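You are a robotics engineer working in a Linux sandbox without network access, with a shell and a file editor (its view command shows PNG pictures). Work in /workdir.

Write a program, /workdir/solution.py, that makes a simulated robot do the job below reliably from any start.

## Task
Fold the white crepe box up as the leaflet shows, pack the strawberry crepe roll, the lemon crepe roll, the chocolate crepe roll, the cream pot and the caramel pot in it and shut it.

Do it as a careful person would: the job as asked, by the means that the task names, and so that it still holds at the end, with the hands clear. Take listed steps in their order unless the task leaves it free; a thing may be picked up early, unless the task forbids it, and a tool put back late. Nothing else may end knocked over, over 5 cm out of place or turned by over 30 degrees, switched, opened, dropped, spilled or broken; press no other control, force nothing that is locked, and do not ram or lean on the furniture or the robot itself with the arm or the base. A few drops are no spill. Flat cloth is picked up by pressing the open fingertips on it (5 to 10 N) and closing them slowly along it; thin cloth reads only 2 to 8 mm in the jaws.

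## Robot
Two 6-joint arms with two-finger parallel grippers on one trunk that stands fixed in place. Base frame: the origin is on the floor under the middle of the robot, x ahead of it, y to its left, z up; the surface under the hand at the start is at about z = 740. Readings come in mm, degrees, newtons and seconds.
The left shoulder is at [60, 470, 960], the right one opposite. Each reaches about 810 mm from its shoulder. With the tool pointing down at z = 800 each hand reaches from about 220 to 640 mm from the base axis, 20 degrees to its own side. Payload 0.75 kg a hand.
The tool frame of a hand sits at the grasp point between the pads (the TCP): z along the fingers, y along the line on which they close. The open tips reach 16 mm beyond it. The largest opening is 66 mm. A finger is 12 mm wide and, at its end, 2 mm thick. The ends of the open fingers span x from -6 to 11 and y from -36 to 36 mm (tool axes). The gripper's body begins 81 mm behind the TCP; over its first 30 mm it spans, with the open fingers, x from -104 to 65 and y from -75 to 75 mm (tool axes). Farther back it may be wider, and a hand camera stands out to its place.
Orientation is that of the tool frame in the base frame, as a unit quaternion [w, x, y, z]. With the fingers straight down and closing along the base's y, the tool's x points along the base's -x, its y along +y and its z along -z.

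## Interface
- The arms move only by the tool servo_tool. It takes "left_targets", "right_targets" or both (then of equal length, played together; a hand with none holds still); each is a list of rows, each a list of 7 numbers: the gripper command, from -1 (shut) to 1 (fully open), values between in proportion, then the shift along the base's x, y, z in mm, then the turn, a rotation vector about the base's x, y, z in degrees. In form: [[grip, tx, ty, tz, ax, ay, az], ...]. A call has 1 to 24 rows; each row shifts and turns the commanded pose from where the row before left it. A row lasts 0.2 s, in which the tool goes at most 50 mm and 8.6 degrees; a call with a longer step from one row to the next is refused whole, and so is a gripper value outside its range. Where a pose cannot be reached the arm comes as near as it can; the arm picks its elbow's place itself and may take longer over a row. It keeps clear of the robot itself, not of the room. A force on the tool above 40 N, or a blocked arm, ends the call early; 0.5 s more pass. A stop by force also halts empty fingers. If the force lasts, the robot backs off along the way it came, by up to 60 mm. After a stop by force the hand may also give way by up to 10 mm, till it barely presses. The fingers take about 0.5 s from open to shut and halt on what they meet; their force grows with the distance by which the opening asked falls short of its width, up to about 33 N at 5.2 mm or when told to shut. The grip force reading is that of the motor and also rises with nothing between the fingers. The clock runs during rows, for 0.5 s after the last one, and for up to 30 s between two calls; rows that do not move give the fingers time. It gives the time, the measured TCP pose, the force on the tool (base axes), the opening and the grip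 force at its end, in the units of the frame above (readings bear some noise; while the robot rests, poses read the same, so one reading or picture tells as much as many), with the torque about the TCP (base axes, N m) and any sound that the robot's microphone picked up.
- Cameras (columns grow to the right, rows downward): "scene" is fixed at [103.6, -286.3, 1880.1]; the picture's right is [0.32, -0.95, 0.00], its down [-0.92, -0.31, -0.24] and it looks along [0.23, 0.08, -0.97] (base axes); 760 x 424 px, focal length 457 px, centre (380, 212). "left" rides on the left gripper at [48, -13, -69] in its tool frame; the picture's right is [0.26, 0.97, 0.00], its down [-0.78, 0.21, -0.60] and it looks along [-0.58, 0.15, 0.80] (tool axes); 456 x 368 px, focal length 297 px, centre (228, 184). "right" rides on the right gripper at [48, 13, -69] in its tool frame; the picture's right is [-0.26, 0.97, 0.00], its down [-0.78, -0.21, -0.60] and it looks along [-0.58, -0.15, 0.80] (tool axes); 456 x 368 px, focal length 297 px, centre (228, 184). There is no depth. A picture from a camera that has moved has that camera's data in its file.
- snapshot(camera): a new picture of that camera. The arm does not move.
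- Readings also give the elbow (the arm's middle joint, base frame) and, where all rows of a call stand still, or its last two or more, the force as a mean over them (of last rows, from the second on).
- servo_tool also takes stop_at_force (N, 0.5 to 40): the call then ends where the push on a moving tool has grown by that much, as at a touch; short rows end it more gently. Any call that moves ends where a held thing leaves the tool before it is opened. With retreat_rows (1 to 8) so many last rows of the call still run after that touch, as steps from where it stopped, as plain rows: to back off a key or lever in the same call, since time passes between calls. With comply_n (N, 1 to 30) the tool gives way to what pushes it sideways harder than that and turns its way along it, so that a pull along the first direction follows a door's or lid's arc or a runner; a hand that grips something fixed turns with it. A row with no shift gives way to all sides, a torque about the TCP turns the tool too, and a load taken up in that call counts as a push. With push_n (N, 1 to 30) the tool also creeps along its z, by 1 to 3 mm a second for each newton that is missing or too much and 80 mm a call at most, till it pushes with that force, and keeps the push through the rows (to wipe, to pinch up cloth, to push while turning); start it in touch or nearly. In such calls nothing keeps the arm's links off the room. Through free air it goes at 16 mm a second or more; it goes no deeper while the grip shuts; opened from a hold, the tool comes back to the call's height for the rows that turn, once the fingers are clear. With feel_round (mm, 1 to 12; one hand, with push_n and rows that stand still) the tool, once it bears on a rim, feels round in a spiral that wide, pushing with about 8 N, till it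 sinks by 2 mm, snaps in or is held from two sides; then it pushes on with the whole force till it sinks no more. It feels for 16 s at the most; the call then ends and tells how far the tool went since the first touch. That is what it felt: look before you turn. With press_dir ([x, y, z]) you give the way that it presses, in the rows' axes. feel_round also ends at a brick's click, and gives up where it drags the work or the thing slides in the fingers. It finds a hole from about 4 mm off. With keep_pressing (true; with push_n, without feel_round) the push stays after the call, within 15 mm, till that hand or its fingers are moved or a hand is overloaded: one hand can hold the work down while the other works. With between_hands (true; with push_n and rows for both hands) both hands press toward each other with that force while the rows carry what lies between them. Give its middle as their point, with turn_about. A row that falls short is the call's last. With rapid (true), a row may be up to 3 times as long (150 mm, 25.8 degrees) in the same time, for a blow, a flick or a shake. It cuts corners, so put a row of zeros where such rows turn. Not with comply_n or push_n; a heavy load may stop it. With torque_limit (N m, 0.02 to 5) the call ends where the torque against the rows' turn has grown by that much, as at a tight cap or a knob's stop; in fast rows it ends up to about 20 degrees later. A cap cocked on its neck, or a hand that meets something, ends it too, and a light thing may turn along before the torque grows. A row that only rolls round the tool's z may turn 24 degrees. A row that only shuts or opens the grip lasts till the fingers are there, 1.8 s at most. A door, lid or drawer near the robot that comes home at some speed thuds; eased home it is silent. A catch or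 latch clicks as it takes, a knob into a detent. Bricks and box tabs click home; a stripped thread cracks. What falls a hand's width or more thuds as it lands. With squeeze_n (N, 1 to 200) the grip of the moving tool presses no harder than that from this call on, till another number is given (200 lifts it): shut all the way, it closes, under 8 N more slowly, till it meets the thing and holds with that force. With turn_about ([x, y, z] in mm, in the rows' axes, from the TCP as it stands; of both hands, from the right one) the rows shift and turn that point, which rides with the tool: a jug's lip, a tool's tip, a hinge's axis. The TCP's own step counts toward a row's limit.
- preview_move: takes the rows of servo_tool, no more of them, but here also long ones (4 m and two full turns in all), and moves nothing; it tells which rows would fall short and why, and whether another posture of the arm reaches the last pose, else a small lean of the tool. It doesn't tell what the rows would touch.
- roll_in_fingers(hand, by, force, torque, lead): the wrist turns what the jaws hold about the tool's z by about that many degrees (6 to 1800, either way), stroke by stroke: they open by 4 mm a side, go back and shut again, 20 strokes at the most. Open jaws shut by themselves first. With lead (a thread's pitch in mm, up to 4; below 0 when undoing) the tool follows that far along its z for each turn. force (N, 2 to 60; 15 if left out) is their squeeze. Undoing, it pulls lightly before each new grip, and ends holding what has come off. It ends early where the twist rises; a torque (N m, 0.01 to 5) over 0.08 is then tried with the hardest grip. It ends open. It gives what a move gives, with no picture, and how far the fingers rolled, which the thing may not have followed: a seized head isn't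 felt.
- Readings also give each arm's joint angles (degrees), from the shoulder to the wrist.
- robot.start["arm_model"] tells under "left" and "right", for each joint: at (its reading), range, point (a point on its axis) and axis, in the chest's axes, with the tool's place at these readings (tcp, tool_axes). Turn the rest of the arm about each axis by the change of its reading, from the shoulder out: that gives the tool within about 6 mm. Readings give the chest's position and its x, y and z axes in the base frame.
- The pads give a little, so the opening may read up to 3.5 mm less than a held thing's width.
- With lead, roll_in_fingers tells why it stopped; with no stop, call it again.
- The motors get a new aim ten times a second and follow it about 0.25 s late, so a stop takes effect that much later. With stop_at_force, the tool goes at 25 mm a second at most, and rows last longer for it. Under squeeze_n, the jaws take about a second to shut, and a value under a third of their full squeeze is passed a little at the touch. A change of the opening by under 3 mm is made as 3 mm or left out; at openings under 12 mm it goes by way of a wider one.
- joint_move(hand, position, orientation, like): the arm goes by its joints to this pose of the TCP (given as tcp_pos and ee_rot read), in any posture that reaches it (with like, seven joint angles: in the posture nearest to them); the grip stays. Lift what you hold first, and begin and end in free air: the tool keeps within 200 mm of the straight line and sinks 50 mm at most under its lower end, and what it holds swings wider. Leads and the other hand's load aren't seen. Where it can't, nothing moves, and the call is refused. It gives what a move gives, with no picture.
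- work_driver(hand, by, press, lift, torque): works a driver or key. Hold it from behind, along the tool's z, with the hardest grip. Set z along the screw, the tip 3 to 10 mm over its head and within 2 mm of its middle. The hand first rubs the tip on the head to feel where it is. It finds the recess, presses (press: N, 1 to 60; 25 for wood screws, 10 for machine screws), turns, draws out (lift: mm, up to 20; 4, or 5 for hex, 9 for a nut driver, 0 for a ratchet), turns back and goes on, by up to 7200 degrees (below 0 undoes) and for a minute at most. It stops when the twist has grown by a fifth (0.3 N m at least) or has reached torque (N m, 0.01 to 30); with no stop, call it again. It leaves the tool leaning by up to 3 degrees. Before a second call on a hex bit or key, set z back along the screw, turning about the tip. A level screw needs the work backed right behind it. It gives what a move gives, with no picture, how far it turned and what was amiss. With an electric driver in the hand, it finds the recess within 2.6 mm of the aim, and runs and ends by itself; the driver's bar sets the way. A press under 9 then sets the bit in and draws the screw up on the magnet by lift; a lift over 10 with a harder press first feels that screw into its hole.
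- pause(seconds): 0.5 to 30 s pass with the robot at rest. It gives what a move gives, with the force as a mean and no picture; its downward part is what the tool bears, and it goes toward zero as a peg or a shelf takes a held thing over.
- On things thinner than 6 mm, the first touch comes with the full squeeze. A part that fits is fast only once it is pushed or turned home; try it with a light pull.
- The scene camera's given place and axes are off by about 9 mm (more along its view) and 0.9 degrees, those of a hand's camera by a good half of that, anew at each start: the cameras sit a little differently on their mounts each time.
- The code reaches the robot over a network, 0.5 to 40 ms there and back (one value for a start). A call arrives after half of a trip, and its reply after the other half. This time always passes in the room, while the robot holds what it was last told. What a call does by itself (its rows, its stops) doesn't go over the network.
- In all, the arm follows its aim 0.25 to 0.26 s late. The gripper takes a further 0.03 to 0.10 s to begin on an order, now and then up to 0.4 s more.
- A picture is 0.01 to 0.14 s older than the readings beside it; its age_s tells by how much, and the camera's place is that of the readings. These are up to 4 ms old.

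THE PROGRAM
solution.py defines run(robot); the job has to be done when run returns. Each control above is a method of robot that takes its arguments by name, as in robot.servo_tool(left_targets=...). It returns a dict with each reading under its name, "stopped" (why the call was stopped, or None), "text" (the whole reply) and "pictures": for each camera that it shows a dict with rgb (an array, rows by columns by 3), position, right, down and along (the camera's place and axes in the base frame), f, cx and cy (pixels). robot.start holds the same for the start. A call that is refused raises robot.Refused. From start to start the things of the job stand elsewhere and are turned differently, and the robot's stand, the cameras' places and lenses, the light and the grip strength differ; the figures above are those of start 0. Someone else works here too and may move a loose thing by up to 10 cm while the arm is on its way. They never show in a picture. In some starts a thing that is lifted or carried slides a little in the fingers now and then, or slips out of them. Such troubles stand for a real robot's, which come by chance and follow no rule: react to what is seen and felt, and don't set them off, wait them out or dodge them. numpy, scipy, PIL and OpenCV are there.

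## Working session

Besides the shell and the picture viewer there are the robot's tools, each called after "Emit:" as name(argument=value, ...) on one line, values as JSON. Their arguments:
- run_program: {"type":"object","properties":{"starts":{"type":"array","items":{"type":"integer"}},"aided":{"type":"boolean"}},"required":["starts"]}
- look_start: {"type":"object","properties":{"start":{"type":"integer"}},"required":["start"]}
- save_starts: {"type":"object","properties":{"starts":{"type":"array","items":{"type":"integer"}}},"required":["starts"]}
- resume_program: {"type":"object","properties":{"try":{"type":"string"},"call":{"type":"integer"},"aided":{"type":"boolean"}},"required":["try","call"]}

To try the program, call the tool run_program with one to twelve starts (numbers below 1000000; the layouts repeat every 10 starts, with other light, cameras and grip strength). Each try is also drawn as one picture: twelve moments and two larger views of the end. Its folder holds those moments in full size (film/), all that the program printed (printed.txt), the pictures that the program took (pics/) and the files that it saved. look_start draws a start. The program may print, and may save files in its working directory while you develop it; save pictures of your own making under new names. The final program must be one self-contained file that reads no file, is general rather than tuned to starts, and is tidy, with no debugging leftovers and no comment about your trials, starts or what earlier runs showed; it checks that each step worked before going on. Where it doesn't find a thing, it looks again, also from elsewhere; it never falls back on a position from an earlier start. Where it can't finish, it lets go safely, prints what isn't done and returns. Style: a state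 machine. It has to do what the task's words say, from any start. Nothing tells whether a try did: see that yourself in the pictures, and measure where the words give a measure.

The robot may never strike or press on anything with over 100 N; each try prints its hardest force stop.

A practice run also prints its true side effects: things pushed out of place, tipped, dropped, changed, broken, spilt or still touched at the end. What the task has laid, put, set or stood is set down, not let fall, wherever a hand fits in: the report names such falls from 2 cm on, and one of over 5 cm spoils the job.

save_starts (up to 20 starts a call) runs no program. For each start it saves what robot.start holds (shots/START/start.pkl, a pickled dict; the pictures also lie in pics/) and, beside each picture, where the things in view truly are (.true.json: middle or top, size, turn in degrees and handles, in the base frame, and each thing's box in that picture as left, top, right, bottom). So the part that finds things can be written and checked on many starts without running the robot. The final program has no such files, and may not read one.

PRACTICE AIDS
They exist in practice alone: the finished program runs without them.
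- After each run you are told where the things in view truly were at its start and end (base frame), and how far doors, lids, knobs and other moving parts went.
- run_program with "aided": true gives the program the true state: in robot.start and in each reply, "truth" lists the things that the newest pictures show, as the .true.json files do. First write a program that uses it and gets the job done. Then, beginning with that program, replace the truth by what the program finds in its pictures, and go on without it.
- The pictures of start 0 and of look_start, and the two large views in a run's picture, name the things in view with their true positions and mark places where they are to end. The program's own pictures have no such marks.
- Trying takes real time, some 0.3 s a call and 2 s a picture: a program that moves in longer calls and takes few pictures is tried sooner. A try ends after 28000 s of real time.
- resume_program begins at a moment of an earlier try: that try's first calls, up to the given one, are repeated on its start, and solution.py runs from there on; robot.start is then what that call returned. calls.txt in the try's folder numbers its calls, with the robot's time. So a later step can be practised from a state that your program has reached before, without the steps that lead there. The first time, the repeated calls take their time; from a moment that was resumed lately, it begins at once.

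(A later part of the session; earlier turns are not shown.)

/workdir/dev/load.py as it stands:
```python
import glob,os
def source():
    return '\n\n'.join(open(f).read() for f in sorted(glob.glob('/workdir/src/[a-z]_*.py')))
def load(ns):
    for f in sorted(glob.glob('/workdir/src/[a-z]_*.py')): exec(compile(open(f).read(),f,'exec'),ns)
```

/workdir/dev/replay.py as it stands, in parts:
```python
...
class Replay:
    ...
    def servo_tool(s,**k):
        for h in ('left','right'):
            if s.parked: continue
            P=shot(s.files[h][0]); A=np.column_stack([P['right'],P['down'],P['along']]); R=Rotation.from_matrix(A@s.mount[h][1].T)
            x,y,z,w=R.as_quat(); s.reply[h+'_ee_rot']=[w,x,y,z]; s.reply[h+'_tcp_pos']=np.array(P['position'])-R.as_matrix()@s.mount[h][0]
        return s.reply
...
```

```bash
cd /workdir; cat src/h_lid.py; cat dev/harness.py; cat tmp/sum.sh; cat solution.py
```

```text
# --------------------------------------------------------------------------------------- lid

LID_HINGE, LID_LENGTH = -159.8, 202.8
SHUT = {'back': 88, 'lid': 93, 'flap': 86}
LID_STATES = [{'back': back, 'lid': lid} for back in (*range(4, 85, 5), 88) for lid in range(2, 96, 7) if abs(back - lid) < 40]


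def share(total, lever):
    """How the back wall's and the lid's creases share a bend, under a push this far up the lid."""
    lids = np.linspace(0, 90, 181)
    backs = np.minimum(90, (1 + 53.3 * cos(lids) / lever) * (lids + 21.4) - 21.4)
    backs = np.minimum(backs, 2.5 * lids)
    lid = np.interp(total, backs + lids, lids)
    return {'back': total - lid, 'lid': lid}


class Closer(Folder):
    """Raising and shutting the lid."""

    def lid_bend(self):
        """How far the lid has come round from lying flat; 180 is shut."""
        return self.box['back'] + self.box['lid']

    def hold_rim(self):
        """Pin the box down by the top of its front wall, with the left hand out of the lid's way."""
        arm, at = self.left, partial(self.over_rim, self.left, 0)
        self.robot.swing({arm: at(50, 60)})
        self.look(arm)
        self.robot.move({arm: [at(0, 25), at(0, 12)]}, speed=15)
        self.robot.settle(arm)
        miss = self.bear_down(arm, at(0, -2), most=26)
        self.note(arm, [], 'rim')
        if abs(miss) > 10:
            raise Trouble('the finger has missed the front wall')

    def lift_lid(self, total=74):
        """Take the lid up by a wing, so that it stays clear of the table."""
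        robot, arm, wing = self.robot, self.right, ('wing', NEAR)

        def at(angle, back=0.0, grip=None):
            box = self.box.folded(share(angle, 135))
            hinge, ahead = box.hinge(wing), box.hinge('lid').out
            axes = tool_axes(-hinge.out * cos(35) - ahead * sin(35), -hinge.up)
            return way(hinge.origin + ahead * 35 + hinge.out * 24 - axes[:, 2] * back, axes, grip=grip)

        start = self.lid_bend()
        robot.swing({arm: at(start, 80, 40)})
        self.look(arm)
        robot.move({arm: at(start, 0, 40)}, speed=15)
        robot.settle(arm)
        robot.move({arm: at(start, grip=0)}, hold=5, squeeze_n=8)
        self.note(arm, LID, 'gripped')
        self.unsure = [[{'back': back, 'lid': lid} for back in range(0, 25, 3) for lid in range(0, 19, 3)]]
        for a, b in ((start, 30), (30, 55), (55, total)):
            robot.move({arm: [at(angle) for angle in np.linspace(a, b, 7)[1:]]}, holding=True)
            self.note(arm, LID, 'lifted %d' % b)
        kept = {name: lasting(bend) for name, bend in share(total, 135).items()}
        rest = sum(kept.values())
        robot.move({arm: [at(angle) for angle in np.linspace(total, rest, 12)[1:]]}, holding=True)
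        robot.move({arm: at(rest, grip=40)}, hold=1, squeeze_n=200)
        robot.move({arm: at(rest, 80)})
        self.box = self.box.folded(kept)
        self.note(arm, LID, 'let go')

    def push_lid(self, total=150):
        """Push the lid over from behind, low down so that the back wall leads and the wings go in."""
        robot, arm = self.robot, self.right
        start = self.lid_bend()

        def at(angle, off=0.0):
            lever = np.interp(angle, (50, 65, 80, 95), (188, 135, 90, 60))
            box = self.box.folded(share(angle, lever) if angle > start else {})
            axes = box.axes @ leaning(arm, 0, np.interp(angle, (90, 150), (55, 40)), EY)
            return way(box.point('lid', -20, LID_HINGE - lever, -CARD / 2 - 1 - off), axes, grip=0)

        under = at(start, 18)
        outside = shifted(under, 20 * EZ - 70 * self.box.axes[:, 1])
        robot.swing({arm: shifted(outside, 110 * EZ)})
        robot.move({arm: [outside, under]}, speed=18)
        robot.settle(arm)
        self.note(arm, LID, 'under')
        self.unsure = [LID_STATES]
        for a, b in ((start + 5, max(start + 10, 95)), (max(start + 10, 95), 135), (135, total)):
            robot.move({arm: [at(angle) for angle in np.linspace(a, b, 9)]}, speed=12)
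            self.note(arm, LID, 'pushed %d' % b)
        self.box['back'], self.box['lid'] = 90, total - 90

    def brace_back(self):
        """Stand one right fingertip on the table, with the other behind the top of the back wall."""
        robot, arm, box = self.robot, self.right, self.box
        axes = box.axes @ leaning(arm, 0, 45, EY)
        at = lambda off, height: way(box.at(-20, -113.5 - off, 45 + height), axes, finger_tip(1, 62), 62)
        if self.at_rest(arm):
            robot.swing({arm: at(60, 110)})
        now = arm.aimed()
        robot.move({arm: [shifted(now, -45 * now.R[:, 2]), at(25, 60), at(3, 10)]}, speed=18)
        robot.settle(arm)
        self.bear_down(arm, at(0, 0), most=26)
        self.note(arm, LID, 'braced')

    def tuck_flap(self):
        """With one left finger on the lid and one on its flap, steer the flap in behind the front wall."""
        robot, arm = self.robot, self.left
        ahead = self.box.axes[:, 1]

        def at(total, flap, radius, height=0.0, push=ZERO):
            box = self.box.folded({'back': 87, 'lid': total - 87, 'flap': flap})
            top = box.point('lid', 0, LID_HINGE - 175, -CARD / 2)
            face = box.point('flap', 0, LID_HINGE - LID_LENGTH - radius, -CARD / 2)
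            closing, opening = unit(face - top), norm(face - top)
            return way(top + EZ * height, tool_axes(-EZ + closing * closing[2], closing), finger_tip(-1, opening), opening, push)

        start = np.clip(self.box['flap'], 42, 60) - 12
        self.unsure = [LID_STATES, between('flap', 10, 88)]
        over, now = shifted(at(163, start, 34, 110), 40 * ahead), arm.aimed()
        if self.at_rest(arm):
            robot.swing({arm: over})
        else:
            robot.move({arm: [shifted(now, 10 * EZ), shifted(now, 70 * ahead + 40 * EZ), over]})
        robot.move({arm: at(163, start, 34, 75)})
        robot.settle(arm)
        self.note(arm, LID, 'over')
        robot.move({arm: at(163, start, 34)}, speed=10)
        self.note(arm, LID, 'on')
        self.brace_back()
        for a, b in ((start, 80), (80, 116)):
            robot.move({arm: [at(163, flap, np.interp(flap, (start, 116), (34, 28)), push=-ahead * max(0, flap - 60) / 14)
                              for flap in np.linspace(a, b, 7)[1:]]}, speed=4, spin=3)
            self.note(arm, LID, 'flap %d' % b)
        robot.move({arm: [at(total, 114, 28, push=-3.5 * ahead) for total in np.linspace(163, 171.5, 5)[1:]]}, speed=5)
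        self.note(arm, LID, 'down')
        robot.move({arm: [at(171.5, flap, 28) for flap in np.linspace(114, 45, 8)[1:]]}, speed=5)
        self.note(arm, LID, 'released')
        robot.move({arm: [at(total, 25, 30, push=-4 * EZ) for total in (173, 176, 178)]}, speed=5)
        self.note(arm, LID, 'pressed')
        robot.move({arm: at(180, 25, 30, push=-8 * EZ)}, speed=2.5, hold=2)
        self.note(arm, LID, 'home')
        self.rise(arm, self.right, by=50)
        self.note(arm, LID, 'off')


LID = ['back', 'lid', 'flap', ('wing', NEAR), ('wing', FAR)]  # dev
from core import *
import core,os,traceback,re
SHORT={'box':'base','front wall':'front','back wall':'back','lid':'lid','lid flap':'flap','inner wall':'inner'}
class Link:
    def __init__(s,robot): s.r=robot; s.n=0; s.start=robot.start; s.truth={}; s.fresh=set(); s.when=-1; s.note(robot.start)
    def note(s,rep):
        if 'truth' in rep:
            new={t['name'].replace('white crepe box ','').replace('white crepe ',''):t for t in rep['truth']}; s.truth.update(new)
            s.fresh=set(new)|(s.fresh if rep.get('t')==s.when else set()); s.when=rep.get('t')
        s.last=rep
        extra=[l for l in rep.get('text','').split('\n') if l and not l.startswith(('t:','left_','right_','chest','left joints','right joints','truth','picture','Picture','stops so far'))]
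        return extra
    def __getattr__(s,name):
        f=getattr(s.r,name)
        def g(**kw):
            rep=f(**kw); s.n+=1; extra=s.note(rep)
            if extra and name!='snapshot': print('!!',s.n,[e[:160] for e in extra])
            return rep
        return g
def tname(name,mirrored=False):
    if isinstance(name,str): return {'front':'front wall','rim':'wall top','inner':'inner wall','back':'back wall','flap':'lid flap'}.get(name,name)
    return ('right ' if (name[1]==NEAR)!=mirrored else 'left ')+{'wing':'lid wing'}.get(name[0],name[0])
def sname(n): return n if isinstance(n,str) else ''.join(w[0] for w in n[0].split())+('N' if n[1]<0 else 'F')
def true(job,name):
    T=job.robot.link.truth; k=tname(name,job.robot.mirrored)
    return T.get(k,{}).get('now',np.nan)
def report(job,tag=''):
    L=job.robot.link; b=job.box; T=L.truth.get('box',{})
    s=' '.join(f'{sname(n)}={b[n]:.0f}/{true(job,n):.0f}' for n in NAMES[1:] if abs(b[n])>1 or abs(true(job,n))>1)
    print(f'[{L.n} t{job.robot.time:.0f}]',tag,'box',b.pose[[0,1,5]],T.get('centre'),T.get('yaw'),T.get('tilt') or '',s)
def felt(arm):
    q=arm.aim; d=q+arm.lag(q,arm.bearable(q,arm.push))-(arm.read+arm.offset)-arm.lag(q,ZERO)
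    A=np.column_stack([arm.lag(q,e)-arm.lag(q,ZERO) for e in np.eye(3)]); w=1/(PLAY+.05)
    return np.linalg.lstsq(A*w[:,None],d*w,rcond=None)[0]
def show(job,arm,tag='',point=TIP,*names):
    a=arm.aimed(); print(f'[{job.robot.link.n}]',tag,arm.name[0],'at',arm.place(point),'err',arm.place(point)-a.p-a.R@point,'F',arm.force,'ex',felt(arm),'op',arm.opening,*[f'{sname(n)}={true(job,n)}' for n in names])
def save(job,name):
    L=job.robot.link; job.robot.link=None; pickle.dump((L.n,L.truth,job),open(f'st_{name}.pkl','wb')); job.robot.link=L; print('SAVED',name,'call',L.n)
def restore(robot,run,name):
    n,truth,job=pickle.load(open(f'/workdir/runs/{run}/st_{name}.pkl','rb')); L=Link(robot); L.n=n; L.truth={**truth,**L.truth}; job.robot.link=L
    if isinstance(job.unsure,dict): job.unsure=[]
    for it in job.items: it.__dict__.setdefault('berth',None)
    job.__class__=core.Job; job.robot.__dict__.setdefault("clicks",0)
    return job
def adopt(robot,run,name,call):
    job=restore(robot,run,name); r=job.robot; r.link.n=call; r.take(robot.start)
    for a in r.arms: r.restart(a); a.sense[:]=0; a.grip=a.opening
    T=r.link.truth; b=job.box
    for n in NAMES[1:]:
        if np.isfinite(true(job,n)): b[n]=true(job,n)
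    c=T['box']['centre']; b.pose[:2]=c[0],c[1]*r.flip()[1]; b.pose[5]=wrap((T['box']['yaw']+180)*r.flip()[1]+(180 if r.mirrored else 0))
    return job
def truebox(job):
    r=job.robot; T=r.link.truth; b=job.box.folded({})
    for n in NAMES[1:]:
        if np.isfinite(true(job,n)): b[n]=true(job,n)
    c=T['box']['centre']; b.pose[:2]=c[0],c[1]*r.flip()[1]; b.pose[5]=wrap((T['box']['yaw']+180)*r.flip()[1]+(180 if r.mirrored else 0))
    return b
def verbose(job):
    def note(arm,name,tag):
        _note(job,arm,name,tag); T=job.robot.link.truth['box']; print('       box',T.get('centre'),T.get('tilt'),T.get('yaw'))
    Cell.note=lambda self,*a: note(*a)
ASSIST=[False]; CAP=[1900]
_update=Cell.update
def update(self,views):
    k=dict(unsure=list(self.unsure)); prior=self.box.folded({}); L=self.robot.link; n=L.n; T=L.truth; err=None
    try: _update(self,views)
    except Trouble as e: err=e
    if 'box' in T: pickle.dump(dict(views=[slim(v) for v in views],prior=prior,args=k,truth=truebox(self),post=self.box.folded({}),fresh=L.fresh),open(f'look_{n:04d}.pkl','wb'))
    sheet([draw(v,self.box) for v in views],len(views),f'look_{n:04d}.jpg')
    report(self,'look '+' '.join('%s%.2f'%((v.arm.name if v.arm else 's')[0],v.agreement(self.box)) for v in views))
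    if err: raise err
    if 'box' in T:
        t=truebox(self)
        for nm in NAMES[1:]:
            if tname(nm,self.robot.mirrored) in L.fresh and abs(t[nm]-self.box[nm])>8:
                print('ASSIST',sname(nm),round(self.box[nm]),t[nm])
                if ASSIST[0]: self.box[nm]=t[nm]
    return views
Cell.update=update
def slim(v):
    import copy
    v=copy.copy(v); v.tints=None; v.arm=copy.deepcopy(v.arm); v.error=v.arm.mount if v.arm else v.error.copy(); return v
def fat(v):
    v.tints=tint_image(v.rgb); v.slack[:]=0; v.width=1.7 if v.arm else 1.0; v.update()
    if not hasattr(v,'clear'):
        grid=np.dstack(np.meshgrid(*(np.arange(3,size+3,6) for size in v.size))); ends=v.eye+1300*v.rays(grid.reshape(-1,2))
        c=hidden(v.blocks,v.eye,ends,9)
        if v.arm: c|=hidden(v.own,v.eye,ends,3.5)
        v.clear=~c.reshape(grid.shape[:2])
    return v
_step=core.Job.step
def step(self,state):
    L=self.robot.link; self.state=state; CUR[0]=self
    keep=(self.chart,self.bare,self.overhead,self.clutter); self.chart=self.bare=self.overhead=self.clutter=None
    self.robot.link=None; pickle.dump((L.n,L.truth,self),open(f'st_{L.n}.pkl','wb')); self.robot.link=L
    self.chart,self.bare,self.overhead,self.clutter=keep
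    print(f'== {state} call {L.n} t {self.robot.time:.0f} cpu {time.process_time():.0f}')
    if self.robot.time>CAP[0] and state not in ('lid_up','lid_over'): print('Not done: cap'); return 'done'
    try: return _step(self,state)
    except Trouble as e:
        print('TROUBLE',L.n,' < '.join(f.name for f in traceback.extract_tb(e.__traceback__)[:1:-1])); report(self); raise
core.Job.step=step
_find=Chart.find; _init=Chart.__init__; CUR=[None]
def init(s,view,*a): _init(s,view,*a); s.view=view; s.grey=a[0]
def find(s,item,least,*a):
    f=_find(s,item,least,*a); j=CUR[0]
    if j is None: return f
    L=j.robot.link; t=L.truth.get(item.name); v=s.view
    c=np.array(t['centre'])*j.robot.flip() if t else None
    if v.arm or f is None or c is None or norm((f[0]-c)[:2])>15:
        print(f'[{L.n}] find',item.name[:5],'by',v.arm.name if v.arm else 'scene','%.2f'%s.score,None if f is None or c is None else (f[0]-c)[:2],'' if item.name in L.fresh else 'stale',c)
    if v.arm or f is None: pickle.dump(dict(view=slim(v),grey=s.grey,item=item.name,truth=t,flip=j.robot.flip(),middle=s.points[s.points.shape[0]//2,s.points.shape[1]//2],half=s.points.shape[0]//2*s.step,pad=v.arm.place(PAD) if v.arm else None),open(f'find_{L.n:04d}.pkl','wb'))
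    return f
Chart.find=find; Chart.__init__=init
def resume(robot,run,call):
    j=restore(robot,run,call); j.run(j.state); final(j)
def final(j):
    L=j.robot.link; j.robot.picture('scene'); report(j,'END')
    print('ITEMS',[(k.split()[0],t['centre'],t.get('tilt')) for k,t in L.truth.items() if k.endswith(('roll','pot'))])
def startno(): return int(re.search(r'start(\d+)',os.getcwd()).group(1))
def experiment(f):
    def run(robot):
        out=sys.stdout; sys.stdout=open('log.txt','w',buffering=1)
        try: f(robot)
        except Exception:
            print(traceback.format_exc()[-900:]); print('ABORTED',file=out)
        sys.stdout=out
    return run
def _note(self,arm,name,tag): show(self,arm,tag,TIP,*(name if isinstance(name,list) else [name]))
Cell.note=_note
Job=core.Job
#!/bin/bash
# summary of the newest run (or run $1)
N=${1:-$(ls -d /workdir/runs/* | xargs -n1 basename | cut -d_ -f1 | sort -n | tail -1)}
for R in /workdir/runs/${N}_*; do echo "## $(basename $R)"; python3 - $R <<'P'
import sys,re,itertools
L=open(sys.argv[1]+'/log.txt').read().split('\n')
st=[l.split() for l in L if l.startswith('== ')]
print(' '.join(f'{k}x{len(g)}@{g[0][3]}' for k,g in ((k,list(g)) for k,g in itertools.groupby(st,key=lambda s:s[1]))))
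for i,l in enumerate(L):
    if l.startswith('TROUBLE'): print('  ',l[8:70],'|',L[i+2][:110])
    if l.startswith(('Not done','Traceback')) or 'Error' in l: print('  ',l[:150])
    if '] END' in l: print('  ',l[:260])
A=[l[7:] for l in L if l.startswith('ASSIST')]
if A: print('   assist',len(A),'; '.join(A)[:200])
P
done
import sys; sys.path.insert(0,'/workdir/dev')
from harness import *
import harness
INJ={5:['pushed 135','bent'],6:['flap 80','rolled'],7:['down','lifted'],13:['flat','fork 150'],12:['closed','lifted 55'],24:['up','held straw']}
@experiment
def run(robot):
    todo=list(INJ.get(startno(),[]))
    def note(self,arm,name,tag):
        harness._note(self,arm,name,tag)
        for t in todo:
            if tag==t or (t.startswith('held ') and tag.startswith(t)):
                todo.remove(t); raise Trouble('INJECTED '+t)
    Cell.note=note
    j=Job(Link(robot)); j.run(); final(j)
```

```bash
cd /workdir; cat tmp/lg.py; ls runs | grep ^110; grep -n -i "lemon" runs/110_start6/log.txt | cut -c1-200 | head -60; ls runs/110_start6 | head -20; cat runs/110_start6/printed.txt | head
```

```text
import sys,re
# lg.py run from to [regex]
run,a,b=sys.argv[1],int(sys.argv[2]),int(sys.argv[3]); pat=sys.argv[4] if len(sys.argv)>4 else '.'; keep=sys.argv[5].split(',') if len(sys.argv)>5 else None
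n=0
for l in open(f'/workdir/runs/{run}/log.txt'):
    m=re.match(r'\[(\d+)|== \w+ call (\d+)',l)
    if m: n=int(m[1] or m[2])
    if a<=n<=b and re.search(pat,l):
        l=re.sub(r'ex \[[^]]*\]','',l.rstrip()); l=re.sub(r', 74\d\.0\]',']',l); l=re.sub(r'\.0\b','',l)
        if keep is not None: l=re.sub(r' (\w+)=\S+',lambda m:m[0] if m[1] in keep else '',l)
        l=re.sub(r'(?<=\d\d)\.\d?(?=[ \]])','',l)
        print(re.sub(r'\[ ','[',re.sub(r' +',' ',l))[:200])
110_start1
110_start12
110_start13
110_start19
110_start24
110_start27
110_start30
110_start36
110_start38
110_start5
110_start6
110_start7
27:[95] find lemon by left 0.97 [4. 1.]  [553. 361. 750.]
28:[99] find lemon by left 0.78 [8. 1.]  [553. 361. 750.]
29:[101] held lemon crepe roll l at [555.1 361.  744.2] err [-1.9 -1.  -1.8] F [-0.4 -0.3  2.2] ex [0.6 0.2 1.5] op 24.6
31:[110] find lemon by left 0.92 [3. 3.]  [415. 497. 750.]
269:[736] find lemon by left 0.94 [3. 3.]  [415. 497. 750.]
270:[739] find lemon by left 0.75 [9. 5.]  [415. 497. 750.]
271:[741] held lemon crepe roll l at [415.6 500.7 744.6] err [-2.4  0.7 -1.4] F [ 1.  -0.6  4. ] ex [ 0.3 -0.5  2.9] op 23.7
273:[751] find lemon by left 0.92 [ 1.1 -3.2]  [401.  15. 753.]
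342:ITEMS [('strawberry', [455.0, 36.0, 753.0], 0), ('lemon', [401.0, 31.0, 753.0], 0), ('chocolate', [350.0, 26.0, 753.0], 0), ('cream', [435.0, -57.0, 753.0], 0), ('caramel', [371.0, -62.0, 753.0], 
calls.txt
film
film.png
find_0036.pkl
find_0038.pkl
find_0048.pkl
find_0054.pkl
find_0058.pkl
find_0073.pkl
find_0077.pkl
find_0089.pkl
find_0095.pkl
find_0099.pkl
find_0110.pkl
find_0715.pkl
find_0719.pkl
find_0730.pkl
find_0736.pkl
find_0739.pkl
find_0751.pkl
```

```bash
cd /workdir; grep -h "held .* crepe roll" runs/110_*/log.txt runs/109_*/log.txt runs/108_*/log.txt 2>/dev/null| awk '{print $NF}' | sort -n | tr '\n' ' '; echo; grep -h "held .* pot" runs/110_*/log.txt runs/108_*/log.txt | awk '{print $NF}' | sort -n | tr '\n' ' '; echo; grep "held .* \(roll\|pot\)" runs/110_start6/log.txt | cut -c1-200; sed -n 1,45p runs/110_start6/log.txt | cut -c1-180; sed -n 95,112p runs/110_start6/calls.txt | cut -c1-200; ls runs/110_start6 | grep -v "pkl\|jpg"
```

```text
23.7 23.8 24.6 24.7 24.9 25.3 25.4 25.6 25.6 25.7 25.7 25.7 25.7 25.7 25.8 25.8 25.8 25.9 25.9 26.0 26.0 26.1 26.2 26.2 26.2 26.2 26.2 26.2 26.2 26.2 26.2 26.3 26.3 26.3 26.4 26.4 26.5 26.5 26.5 26.5 26.6 26.6 26.6 26.6 26.6 26.6 26.6 26.6 26.6 26.7 26.7 26.8 26.9 26.9 26.9 27.0 27.0 27.0 27.1 27.1 27.1 27.1 27.2 27.2 27.4 27.4 27.4 27.4 27.4 27.4 27.4 27.5 27.5 27.5 27.5 27.5 27.5 27.5 27.5 27.5 27.5 27.6 27.6 27.6 27.6 27.6 27.7 27.7 27.8 27.8 27.8 27.8 27.8 28.1 28.1 28.1 28.1 28.1 28.1 28.1 28.2 28.2 28.2 28.2 28.2 28.3 28.3 28.3 28.3 28.4 28.5 28.6 28.6 28.8 28.8 28.9 28.9 29.2 29.2 29.4 29.5 29.6 29.6 30.1 31.3 
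39.0 39.0 39.0 39.3 39.3 39.4 39.5 39.6 39.6 39.7 39.8 39.8 39.8 39.8 39.8 39.8 40.0 40.0 40.0 40.0 40.0 40.0 40.0 40.0 40.1 40.1 40.2 40.2 40.2 40.3 40.3 40.3 40.3 40.3 40.3 40.3 40.3 40.4 40.5 40.5 40.5 40.5 40.6 40.6 40.6 40.6 40.7 40.8 40.8 41.0 41.0 41.0 41.3 41.8 41.9 41.9 42.1 42.2 42.2 
[40] held strawberry crepe roll l at [336.4 268.5 744.1] err [-1.6  0.5 -1.9] F [-3.3  2.8  3.3] ex [ 1.3 -0.6  0.8] op 26.9
[61] held chocolate crepe roll r at [ 600.7 -380.3  749.7] err [3.5 1.  0.7] F [-3.8 -1.3  3.4] ex [-14.9  -2.8  11.9] op 26.9
[80] held chocolate crepe roll r at [ 598.5 -376.1  749.3] err [ 1.4 -0.8  0.4] F [-7.1 -0.6  1.8] ex [ 4.3  1.2 -5.9] op 28.3
[101] held lemon crepe roll l at [555.1 361.  744.2] err [-1.9 -1.  -1.8] F [-0.4 -0.3  2.2] ex [0.6 0.2 1.5] op 24.6
[721] held strawberry crepe roll l at [401.5 439.3 745.7] err [ 0.4 -0.7 -0.4] F [-2.4 -0.5  1.7] ex [-3.3  0.3  5.9] op 28.3
[741] held lemon crepe roll l at [415.6 500.7 744.6] err [-2.4  0.7 -1.4] F [ 1.  -0.6  4. ] ex [ 0.3 -0.5  2.9] op 23.7
[764] held chocolate crepe roll r at [ 462.3 -559.1  748.5] err [ 2.3 -3.1  2.5] F [ 5.8 -1.8  0.2] ex [ 3.8  0.2 -9.3] op 26.0
[784] held cream pot r at [ 583.4 -523.3  743. ] err [-2.6 -0.3 -3. ] F [-4.9  0.1  3. ] ex [1.4 0.1 1.7] op 39.6
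[804] held caramel pot r at [ 447.  -476.4  745. ] err [-1.   0.6 -1. ] F [-1.6 -0.6  3.4] ex [-3.  -0.2  6.1] op 39.8
== survey call 0 t 0 cpu 0
== make_room call 31 t 35 cpu 19
[33 t54] look s0.99 box [438.   30.8  -5.4] [437.0, 29.0, 741.0] 175.0  
[36] find straw by left 0.97 [ 1. -1.]  [337. 269. 750.]
[38] find straw by left 0.74 [-1. -7.]  [337. 269. 750.]
[40] held strawberry crepe roll l at [336.4 268.5 744.1] err [-1.6  0.5 -1.9] F [-3.3  2.8  3.3] ex [ 1.3 -0.6  0.8] op 26.9
[46] set down l at [399.3 438.7 747.3] err [-0.7 -1.3 -0.2] F [-0.7  0.3  4.1] ex [ 3.6  0.1 -5.2] op 38.0
[48] find straw by left 0.96 [4. 3.]  [396. 437. 750.]
[51 t83] look s0.99 box [438.   30.8  -5.4] [437.0, 29.0, 741.0] 175.0  
[54] find choco by right 0.96 [4. 3.]  [ 591. -385.  750.]
[58] find choco by right 0.75 [10.  1.]  [ 591. -385.  750.]
[61] held chocolate crepe roll r at [ 600.7 -380.3  749.7] err [3.5 1.  0.7] F [-3.8 -1.3  3.4] ex [-14.9  -2.8  11.9] op 26.9
!! 63 ['stopped in row 1 (right hand): the held thing left the tool; the commanded pose is now the measured one']
TROUBLE 63 play < move < carry < set_aside < clear_way < make_room
[63 t102]  box [438.   30.8  -5.4] [437.0, 29.0, 741.0] 175.0  
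make_room: what the fingers held has left them
== recover call 63 t 102 cpu 24
[69 t114] look s0.99 box [437.9  30.8  -5.4] [437.0, 29.0, 741.0] 175.0  
== make_room call 69 t 114 cpu 24
[70 t114] look s0.99 box [438.   30.8  -5.4] [437.0, 29.0, 741.0] 175.0  
[73] find choco by right 0.95 [4. 3.]  [ 591. -379.  750.]
[77] find choco by right 0.74 [8. 1.]  [ 591. -379.  750.]
[80] held chocolate crepe roll r at [ 598.5 -376.1  749.3] err [ 1.4 -0.8  0.4] F [-7.1 -0.6  1.8] ex [ 4.3  1.2 -5.9] op 28.3
[87] set down r at [ 461.1 -556.4  750.7] err [-0.9  2.5  0.2] F [-1.5  1.1  2.5] ex [-2.7 -0.5  4. ] op 39.6
[89] find choco by right 0.89 [7. 3.]  [ 455. -559.  750.]
[92 t149] look s0.99 box [437.9  30.8  -5.4] [437.0, 29.0, 741.0] 175.0  
[95] find lemon by left 0.97 [4. 1.]  [553. 361. 750.]
[99] find lemon by left 0.78 [8. 1.]  [553. 361. 750.]
[101] held lemon crepe roll l at [555.1 361.  744.2] err [-1.9 -1.  -1.8] F [-0.4 -0.3  2.2] ex [0.6 0.2 1.5] op 24.6
[108] set down l at [417.4 499.6 746.6] err [-2.6 -0.4 -0.9] F [ 0.6 -0.5  2.8] ex [ 1.7 -0.1  0.9] op 35.2
[110] find lemon by left 0.92 [3. 3.]  [415. 497. 750.]
[113 t181] look s0.99 box [438.   30.8  -5.4] [437.0, 29.0, 741.0] 175.0  
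== far_side call 113 t 181 cpu 29
[114 t181] look s0.99 box [438.   30.8  -5.4] [437.0, 29.0, 741.0] 175.0  
[117 t187] look s0.98 l0.92 box [438.7  30.3  -5.5] [437.0, 29.0, 741.0] 175.0  
[122] drag [ 1.  3. -5.  4.] r at [ 370.4 -124.   743.4] err [ 5.4 -4.   0.8] F [-2.4 -8.9 16.1] ex [ -0.2   4.9 -12.2] op 0.0
[123] drag [ 1.  1. -3.  2.] r at [ 367.8 -121.8  743.8] err [ 7.1 -5.   1.2] F [10.1  1.7  5.2] ex [  2.2   8.6 -16. ] op 0.0
[128 t200] look s0.99 l0.93 r0.94 box [367.7 135.2   1.9] [367.0, 133.0, 742.0] -178.0  
[131 t204] look s0.99 l0.94 box [367.7 136.2   2. ] [367.0, 133.0, 742.0] -178.0  
[139] landed 741.1 739.0 l at [490.2 214.2 740.1] err [-1.4  1.7 -1.2] F [ 4.2 -1.  29. ] ex [ -1.5   0.6 -20.9] op 65.5 sF=0.1
[140] squeezed 741.3 739.6 l at [488.7 214.  740.5] err [-0.4  1.6  0.4] F [ 7.8 -2.9 16.7] ex [ -4.3   1.  -16.9] op 62.1 sF=0.6
[142] squeezed 741.2 738.7 l at [489.5 214.7 739.9] err [0.9 2.4 0.4] F [13.3 -5.4 13.7] ex [ -4.5   0.6 -18. ] op 56.6 sF=0.7
[143] rolled l at [477.8 212.7 759.9] err [-1.6  0.7 -1.6] F [ 4.8 -1.9 21.4] ex [ -2.6   0.6 -21.2] op 46.7 sF=12.9
TROUBLE 143 note < pinch < raise_wall < far_side
[143 t221]  box [367.7 136.2   2. ] [363.0, 133.0, 742.0] -177.0  sF=-0/13
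95 155.5 s snapshot
96 157.0 s servo_tool
97 157.8 s servo_tool
98 158.5 s servo_tool
99 158.5 s snapshot
100 160.2 s servo_tool
101 164.1 s servo_tool
102 165.4 s servo_tool
103 168.8 s servo_tool
104 169.5 s servo_tool
105 170.3 s servo_tool
106 171.0 s servo_tool
107 172.6 s servo_tool
108 173.9 s servo_tool
109 176.0 s servo_tool
110 176.1 s snapshot
111 177.0 s servo_tool
112 180.9 s servo_tool
calls.txt
film
film.png
log.txt
pics
printed.txt
solution.py
```

```bash
cd /workdir; cat > tmp/q1.py <<'E'
import sys,glob,pickle,re; sys.path.insert(0,'/workdir/dev')
from core import *
for f in sorted(glob.glob('runs/110_start6/st_*.pkl'),key=lambda f:int(re.findall(r'\d+',f)[-1])):
    n,T,j=pickle.load(open(f,'rb'))
    print(n,T.get('lemon crepe roll'))
E
python3 tmp/q1.py | awk '{k=$0; sub(/^[0-9]+ /,"",k); if(k!=p) print; p=k}' | cut -c1-300; for r in runs/110_* runs/108_*; do echo -n "$(basename $r): "; grep "held .* roll" $r/log.txt | awk '{printf "%s:%s ", substr($3,1,1), $NF}'; echo; done
```

```text
0 {'name': 'lemon crepe roll', 'centre': [553.0, 361.0, 750.0], 'size': [120.0, 32.0, 21.0], 'yaw': 165.0, 'tilt': 0, 'foot_top_z': [740.0, 761.0]}
113 {'name': 'lemon crepe roll', 'centre': [415.0, 497.0, 750.0], 'size': [120.0, 32.0, 21.0], 'yaw': 180.0, 'tilt': 0, 'foot_top_z': [740.0, 761.0]}
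752 {'name': 'lemon crepe roll', 'centre': [401.0, 15.0, 753.0], 'size': [120.0, 32.0, 21.0], 'yaw': 91.0, 'tilt': 0, 'foot_top_z': [743.0, 764.0]}
835 {'name': 'lemon crepe roll', 'centre': [402.0, 15.0, 753.0], 'size': [120.0, 32.0, 21.0], 'yaw': 91.0, 'tilt': 0, 'foot_top_z': [743.0, 764.0]}
853 {'name': 'lemon crepe roll', 'centre': [401.0, 18.0, 753.0], 'size': [120.0, 32.0, 21.0], 'yaw': 91.0, 'tilt': 0, 'foot_top_z': [743.0, 764.0]}
861 {'name': 'lemon crepe roll', 'centre': [401.0, 27.0, 753.0], 'size': [120.0, 32.0, 21.0], 'yaw': 91.0, 'tilt': 0, 'foot_top_z': [743.0, 764.0]}
110_start1: s:28.2 l:27.4 s:27.7 l:27.4 c:31.3 c:29.6 c:28.6 
110_start12: s:25.7 l:25.7 c:26.3 s:25.7 l:25.7 c:24.7 
110_start13: l:27.2 c:27.1 
110_start19: c:27.6 l:27.4 s:26.8 s:26.7 l:27.1 c:26.6 
110_start24: 
110_start27: c:25.6 s:27.5 s:27.5 l:28.2 c:25.6 
110_start30: c:26.2 l:28.9 s:28.9 l:25.3 c:26.2 
110_start36: s:27.4 c:28.1 l:27.8 
110_start38: c:27.5 s:27.5 l:26.2 c:26.2 
110_start5: s:27.4 l:27.0 s:27.4 l:27.4 c:28.1 
110_start6: s:26.9 c:26.9 c:28.3 l:24.6 s:28.3 l:23.7 c:26.0 
110_start7: c:27.1 s:26.6 s:26.4 l:26.0 c:26.4 
108_start0: c:28.8 s:27.6 l:28.8 c:27.6 
108_start1: s:28.1 l:28.1 
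108_start15: s:27.6 l:26.7 s:26.1 l:26.3 l:25.4 c:26.5 
108_start16: s:28.1 c:27.8 l:29.2 s:29.4 l:28.5 l:28.6 c:27.7 
108_start19: c:26.6 l:27.8 s:27.0 s:29.5 l:27.0 c:26.6 
108_start2: s:28.2 l:28.2 c:28.2 s:27.5 l:27.8 c:27.5 
108_start27: c:26.6 s:26.2 
108_start3: l:27.5 c:27.5 s:27.5 l:26.9 c:25.9 
108_start30: c:30.1 c:28.1 l:27.8 s:28.3 l:23.8 c:26.6 c:26.6 c:28.3 c:24.9 c:25.9 
108_start4: c:26.5 s:27.6 s:26.5 l:26.3 c:25.7 
108_start8: c:26.2 s:29.2 l:27.2 l:26.5 c:25.8 
108_start9: c:25.8 l:26.2 s:26.2 s:26.2 l:26.6 c:25.8 
```

View /workdir/runs/110_start6/film.png

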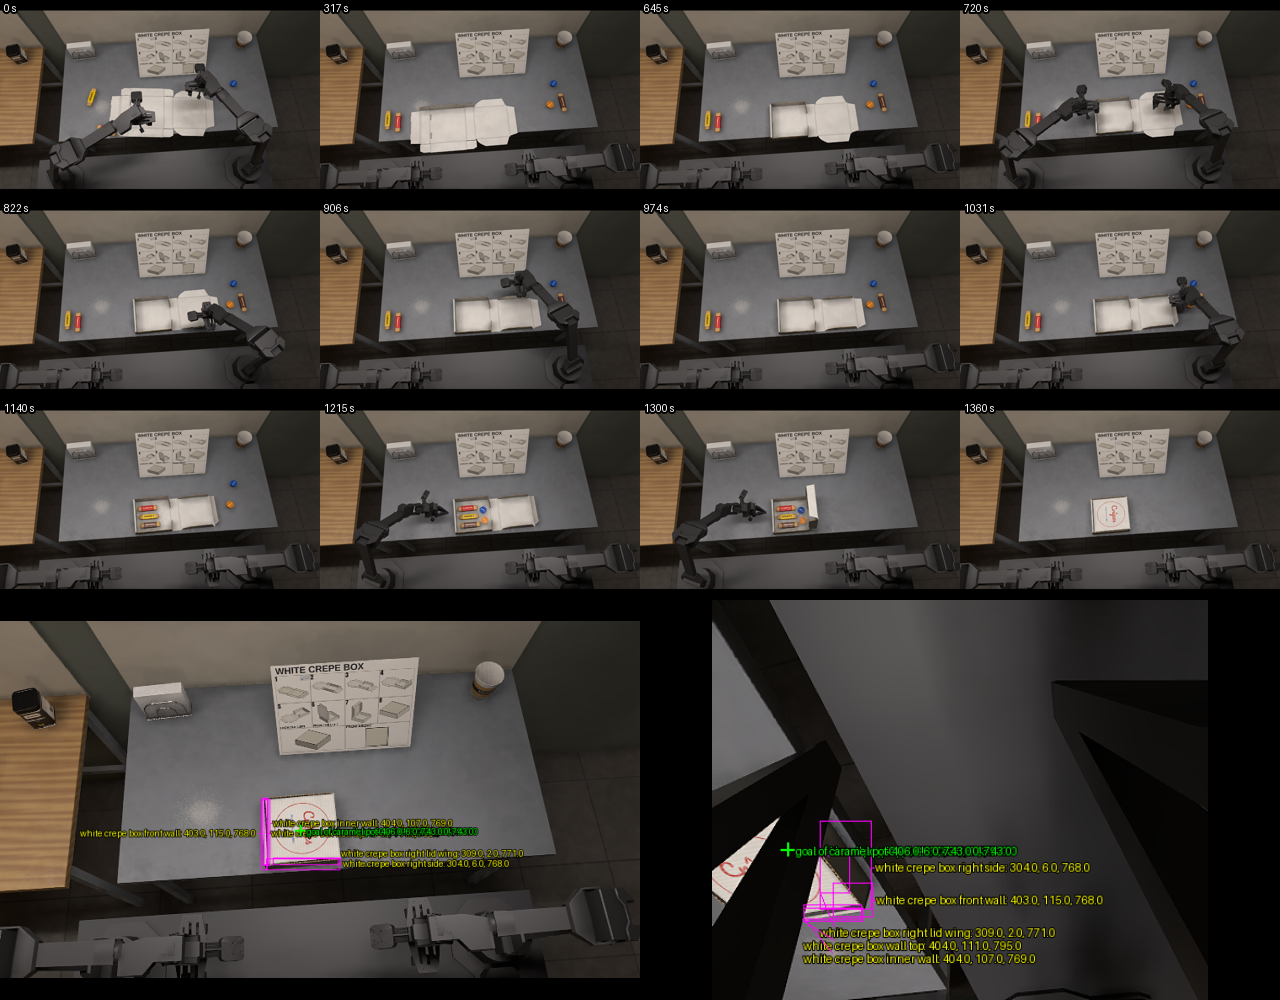

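```bash
cd /workdir; cat > solution.py <<'E'
def run(robot):
    print({k:v for k,v in robot.start.items() if 'opening' in k or 'grasp' in k})
E
sed -n 736,748p runs/110_start6/calls.txt
```

```text
736 1075.3 s snapshot
737 1076.9 s servo_tool
738 1077.6 s servo_tool
739 1077.6 s snapshot
740 1079.3 s servo_tool
741 1083.6 s servo_tool
742 1084.6 s servo_tool
743 1089.9 s servo_tool
744 1091.7 s servo_tool
745 1093.0 s servo_tool
746 1093.8 s servo_tool
747 1094.5 s servo_tool
748 1096.1 s servo_tool
```

Emit:
resume_program(try="110_start6", call=110)

```text
start 6: the program ran to its end; ended at 176 s after 0 calls; force stops 0; side effects: none; picture: runs/111_start6/film.png
truly, at the start (base frame, mm): white crepe box middle [437.0, 29.0, 741.0], turned 175.0 degrees; strawberry crepe roll middle [337.0, 269.0, 750.0], turned 62.0 degrees; white crepe box inside top [437.0, 28.0, 743.0], turned 175.0 degrees; lemon crepe roll middle [553.0, 361.0, 750.0], turned 165.0 degrees; chocolate crepe roll middle [591.0, -385.0, 750.0], turned -9.0 degrees; cream pot middle [582.0, -525.0, 750.0], turned -39.0 degrees; caramel pot middle [443.0, -480.0, 750.0], turned -56.0 degrees; white crepe box lid middle [414.0, -231.0, 741.0], turned to 0.0 degrees (shut 90.0, open 0.0); white crepe box left lid wing middle [531.0, -245.0, 741.0], turned to 0.0 degrees (shut 90.0, open 0.0); white crepe box lid flap middle [403.0, -354.0, 741.0], turned to 0.0 degrees (shut 90.0, open 0.0); white crepe box back wall middle [425.0, -104.0, 741.0], turned to -0.0 degrees (shut 90.0, open 0.0); white crepe box right lid wing middle [296.0, -224.0, 741.0], turned to 0.0 degrees (shut 90.0, open 0.0); white crepe box left back ear middle [553.0, -114.0, 741.0], turned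 to 0.0 degrees (shut 90.0, open 0.0); white crepe box right side middle [310.0, 41.0, 741.0], turned to 0.0 degrees (shut 90.0, open 0.0); white crepe box right back ear middle [298.0, -91.0, 741.0], turned to 0.0 degrees (shut 90.0, open 0.0); white crepe box right front ear middle [322.0, 173.0, 741.0], turned to -0.0 degrees (shut 90.0, open 0.0)
truly, at the end (base frame, mm): white crepe box middle [437.0, 29.0, 741.0], turned 175.0 degrees; strawberry crepe roll middle [396.0, 437.0, 750.0], turned 180.0 degrees; white crepe box inside top [437.0, 28.0, 743.0], turned 175.0 degrees; lemon crepe roll middle [415.0, 497.0, 750.0], turned 180.0 degrees; chocolate crepe roll middle [455.0, -559.0, 750.0], turned 4.0 degrees; cream pot middle [582.0, -525.0, 750.0], turned -39.0 degrees; caramel pot middle [443.0, -480.0, 750.0], turned -56.0 degrees; white crepe box inner wall middle [455.0, 221.0, 741.0], turned to 0.0 degrees (shut 90.0, open 0.0); white crepe box wall top middle [452.0, 192.0, 741.0], turned to -0.0 degrees (shut 90.0, open 0.0); white crepe box right front ear middle [322.0, 173.0, 741.0], turned to -0.0 degrees (shut 90.0, open 0.0); white crepe box right lid wing middle [296.0, -224.0, 741.0], turned to 0.0 degrees (shut 90.0, open 0.0); white crepe box front wall middle [449.0, 162.0, 741.0], turned to -0.0 degrees (shut 90.0, open 0.0); white crepe box right back ear middle [298.0, -91.0, 741.0], turned to 0.0 degrees (shut 90.0, open 0.0); white crepe box left front ear middle [577.0, 150.0, 741.0], turned to -0.0 degrees (shut 90.0, open 0.0)
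truly, parts that move: white crepe box lid turns from 90 (shut) to 0 (open) degrees: 0 at the start, 0 to 0 on the way, 0 at the end; white crepe box left lid wing turns from 90 (shut) to 0 (open) degrees: 0 at the start, 0 to 0 on the way, 0 at the end; white crepe box lid flap turns from 90 (shut) to 0 (open) degrees: 0 at the start, 0 to 0 on the way, 0 at the end; white crepe box back wall turns from 90 (shut) to 0 (open) degrees: -0 at the start, -0 to -0 on the way, -0 at the end; white crepe box right lid wing turns from 90 (shut) to 0 (open) degrees: 0 at the start, 0 to 0 on the way, 0 at the end; white crepe box left back ear turns from 90 (shut) to 0 (open) degrees: 0 at the start, 0 to 0 on the way, 0 at the end; white crepe box right side turns from 90 (shut) to 0 (open) degrees: 0 at the start, 0 to 0 on the way, 0 at the end; white crepe box right back ear turns from 90 (shut) to 0 (open) degrees: 0 at the start, 0 to 0 on the way, 0 at the end
{'left_opening': 66.0, 'left_grasp_force': 0.1, 'right_opening': 66.0, 'right_grasp_force': 0.0}
```

Emit:
resume_program(try="110_start6", call=741)

```text
start 6: the program ran to its end; ended at 1082 s after 0 calls; force stops 1, the hardest at 56 N; side effects: none; picture: runs/112_start6/film.png
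truly, at the start (base frame, mm): white crepe box middle [437.0, 29.0, 741.0], turned 175.0 degrees; strawberry crepe roll middle [337.0, 269.0, 750.0], turned 62.0 degrees; white crepe box inside top [437.0, 28.0, 743.0], turned 175.0 degrees; lemon crepe roll middle [553.0, 361.0, 750.0], turned 165.0 degrees; chocolate crepe roll middle [591.0, -385.0, 750.0], turned -9.0 degrees; cream pot middle [582.0, -525.0, 750.0], turned -39.0 degrees; caramel pot middle [443.0, -480.0, 750.0], turned -56.0 degrees; white crepe box lid middle [414.0, -231.0, 741.0], turned to 0.0 degrees (shut 90.0, open 0.0); white crepe box left lid wing middle [531.0, -245.0, 741.0], turned to 0.0 degrees (shut 90.0, open 0.0); white crepe box lid flap middle [403.0, -354.0, 741.0], turned to 0.0 degrees (shut 90.0, open 0.0); white crepe box back wall middle [425.0, -104.0, 741.0], turned to -0.0 degrees (shut 90.0, open 0.0); white crepe box right lid wing middle [296.0, -224.0, 741.0], turned to 0.0 degrees (shut 90.0, open 0.0); white crepe box left back ear middle [553.0, -114.0, 741.0], turned to 0.0 degrees (shut 90.0, open 0.0); white crepe box right side middle [310.0, 41.0, 741.0], turned to 0.0 degrees (shut 90.0, open 0.0); white crepe box right back ear middle [298.0, -91.0, 741.0], turned to 0.0 degrees (shut 90.0, open 0.0); white crepe box right front ear middle [322.0, 173.0, 741.0], turned to -0.0 degrees (shut 90.0, open 0.0)
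truly, at the end (base frame, mm): white crepe box middle [406.0, -8.0, 742.0], turned -178.0 degrees; strawberry crepe roll middle [411.0, 317.0, 750.0], turned 153.0 degrees; white crepe box inside top [406.0, -10.0, 743.0], turned -178.0 degrees; lemon crepe roll middle [415.0, 497.0, 750.0], turned 180.0 degrees; chocolate crepe roll middle [455.0, -559.0, 750.0], turned 4.0 degrees; cream pot middle [582.0, -525.0, 750.0], turned -39.0 degrees; caramel pot middle [443.0, -480.0, 750.0], turned -56.0 degrees; white crepe box right lid wing middle [318.0, -276.0, 763.0], turned to 93.3 degrees (shut 90.0, open 0.0); white crepe box right back ear middle [336.0, -117.0, 769.0], turned to 82.6 degrees (shut 90.0, open 0.0); white crepe box right side middle [304.0, -11.0, 768.0], turned to 88.9 degrees (shut 90.0, open 0.0)
truly, parts that move: white crepe box lid turns from 90 (shut) to 0 (open) degrees: 0 at the start, -0.1 to 0.6 on the way, 0.1 at the end; white crepe box left lid wing turns from 90 (shut) to 0 (open) degrees: 0 at the start, 0 to 166.9 on the way, 95 at the end; white crepe box lid flap turns from 90 (shut) to 0 (open) degrees: 0 at the start, 0 to 128.1 on the way, 69.7 at the end; white crepe box back wall turns from 90 (shut) to 0 (open) degrees: -0 at the start, -1.1 to 0.1 on the way, -0.1 at the end; white crepe box right lid wing turns from 90 (shut) to 0 (open) degrees: 0 at the start, 0 to 167.1 on the way, 93.3 at the end; white crepe box left back ear turns from 90 (shut) to 0 (open) degrees: 0 at the start, -1 to 159.4 on the way, 83.2 at the end; white crepe box right side turns from 90 (shut) to 0 (open) degrees: 0 at the start, 0 to 140.4 on the way, 88.9 at the end; white crepe box right back ear turns from 90 (shut) to 0 (open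) degrees: 0 at the start, -1 to 157.1 on the way, 82.6 at the end
{'left_opening': 0.0, 'left_grasp_force': 20.2, 'right_opening': 63.7, 'right_grasp_force': 0.0}
```

```bash
cd /workdir; cat > solution.py <<'E'
def run(robot):
    def grip(mm,rows=6,**k):
        r=robot.servo_tool(left_targets=[[max(-1,2*mm/66-1),0,0,0,0,0,0]]*rows,**k)
        return r['left_opening'],r['left_grasp_force'],r['t']
    for s in (2,3.5,3.5,3.5):
        print('sq',s,grip(0,squeeze_n=s),grip(0,2)); grip(48,3,squeeze_n=200)
    for mm in (30,28,27,26):
        print('pos',mm,grip(mm,squeeze_n=3.5),grip(mm,2)); grip(48,3,squeeze_n=200)
E
```

```text
(no output)
```

Emit:
resume_program(try="110_start6", call=100)

```text
start 6: the program ran to its end; ended at 202 s after 24 calls; force stops 0; side effects: none; picture: runs/113_start6/film.png
truly, at the start (base frame, mm): white crepe box middle [437.0, 29.0, 741.0], turned 175.0 degrees; strawberry crepe roll middle [337.0, 269.0, 750.0], turned 62.0 degrees; white crepe box inside top [437.0, 28.0, 743.0], turned 175.0 degrees; lemon crepe roll middle [553.0, 361.0, 750.0], turned 165.0 degrees; chocolate crepe roll middle [591.0, -385.0, 750.0], turned -9.0 degrees; cream pot middle [582.0, -525.0, 750.0], turned -39.0 degrees; caramel pot middle [443.0, -480.0, 750.0], turned -56.0 degrees; white crepe box lid middle [414.0, -231.0, 741.0], turned to 0.0 degrees (shut 90.0, open 0.0); white crepe box left lid wing middle [531.0, -245.0, 741.0], turned to 0.0 degrees (shut 90.0, open 0.0); white crepe box lid flap middle [403.0, -354.0, 741.0], turned to 0.0 degrees (shut 90.0, open 0.0); white crepe box back wall middle [425.0, -104.0, 741.0], turned to -0.0 degrees (shut 90.0, open 0.0); white crepe box right lid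 wing middle [296.0, -224.0, 741.0], turned to 0.0 degrees (shut 90.0, open 0.0); white crepe box left back ear middle [553.0, -114.0, 741.0], turned to 0.0 degrees (shut 90.0, open 0.0); white crepe box right side middle [310.0, 41.0, 741.0], turned to 0.0 degrees (shut 90.0, open 0.0); white crepe box right back ear middle [298.0, -91.0, 741.0], turned to 0.0 degrees (shut 90.0, open 0.0); white crepe box right front ear middle [322.0, 173.0, 741.0], turned to -0.0 degrees (shut 90.0, open 0.0)
truly, at the end (base frame, mm): white crepe box middle [437.0, 29.0, 741.0], turned 175.0 degrees; strawberry crepe roll middle [396.0, 437.0, 750.0], turned 180.0 degrees; white crepe box inside top [437.0, 28.0, 743.0], turned 175.0 degrees; lemon crepe roll middle [554.0, 359.0, 750.0], turned 163.0 degrees; chocolate crepe roll middle [455.0, -559.0, 750.0], turned 4.0 degrees; cream pot middle [582.0, -525.0, 750.0], turned -39.0 degrees; caramel pot middle [443.0, -480.0, 750.0], turned -56.0 degrees; white crepe box inner wall middle [455.0, 221.0, 741.0], turned to 0.0 degrees (shut 90.0, open 0.0); white crepe box wall top middle [452.0, 192.0, 741.0], turned to -0.0 degrees (shut 90.0, open 0.0); white crepe box left front ear middle [577.0, 150.0, 741.0], turned to -0.0 degrees (shut 90.0, open 0.0); white crepe box front wall middle [449.0, 162.0, 741.0], turned to -0.0 degrees (shut 90.0, open 0.0); white crepe box right front ear middle [322.0, 173.0, 741.0], turned to -0.0 degrees (shut 90.0, open 0.0); napkin holder middle [857.0, 420.0, 787.0], turned -87.0 degrees; paper napkins middle [857.0, 420.0, 806.0], turned -87.0 degrees; white crepe box left side middle [565.0, 18.0, 741.0], turned to 0.0 degrees (shut 90.0, open 0.0); white crepe box right lid wing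 middle [296.0, -224.0, 741.0], turned to 0.0 degrees (shut 90.0, open 0.0)
truly, parts that move: white crepe box lid turns from 90 (shut) to 0 (open) degrees: 0 at the start, 0 to 0 on the way, 0 at the end; white crepe box left lid wing turns from 90 (shut) to 0 (open) degrees: 0 at the start, 0 to 0 on the way, 0 at the end; white crepe box lid flap turns from 90 (shut) to 0 (open) degrees: 0 at the start, 0 to 0 on the way, 0 at the end; white crepe box back wall turns from 90 (shut) to 0 (open) degrees: -0 at the start, -0 to -0 on the way, -0 at the end; white crepe box right lid wing turns from 90 (shut) to 0 (open) degrees: 0 at the start, 0 to 0 on the way, 0 at the end; white crepe box left back ear turns from 90 (shut) to 0 (open) degrees: 0 at the start, 0 to 0 on the way, 0 at the end; white crepe box right side turns from 90 (shut) to 0 (open) degrees: 0 at the start, 0 to 0 on the way, 0 at the end; white crepe box right back ear turns from 90 (shut) to 0 (open) degrees: 0 at the start, 0 to 0 on the way, 0 at the end
sq 2 (27.8, 3.2, 163.6) (27.8, 2.8, 164.5)
sq 3.5 (26.9, 4.7, 168.8) (26.9, 4.2, 169.7)
sq 3.5 (26.9, 4.4, 174.0) (26.9, 4.2, 175.0)
sq 3.5 (27.6, 3.7, 179.2) (27.6, 3.4, 180.2)
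pos 30 (29.4, 1.4, 183.9) (29.4, 1.5, 184.9)
pos 28 (26.9, 4.1, 189.2) (26.9, 3.6, 190.2)
pos 27 (26.9, 4.0, 194.1) (26.9, 3.7, 195.0)
pos 26 (26.9, 4.1, 199.3) (26.9, 4.4, 200.3)
```

```bash
cd /workdir; cat > solution.py <<'E'
def run(robot):
    def grip(mms,**k):
        r=robot.servo_tool(left_targets=[[max(-1,2*mm/66-1),0,0,0,0,0,0] for mm in mms],**k)
        return r['left_opening'],r['left_grasp_force'],r['t']
    out=[]
    for i in range(45):
        a=grip([27.2]*4,squeeze_n=3); b=grip([0]*3); out.append('%s/%s'%(a[0],b[0])); t=grip([44]*3,squeeze_n=200)
    print(' '.join(out),a,b,t)
E
```

```text
(no output)
```

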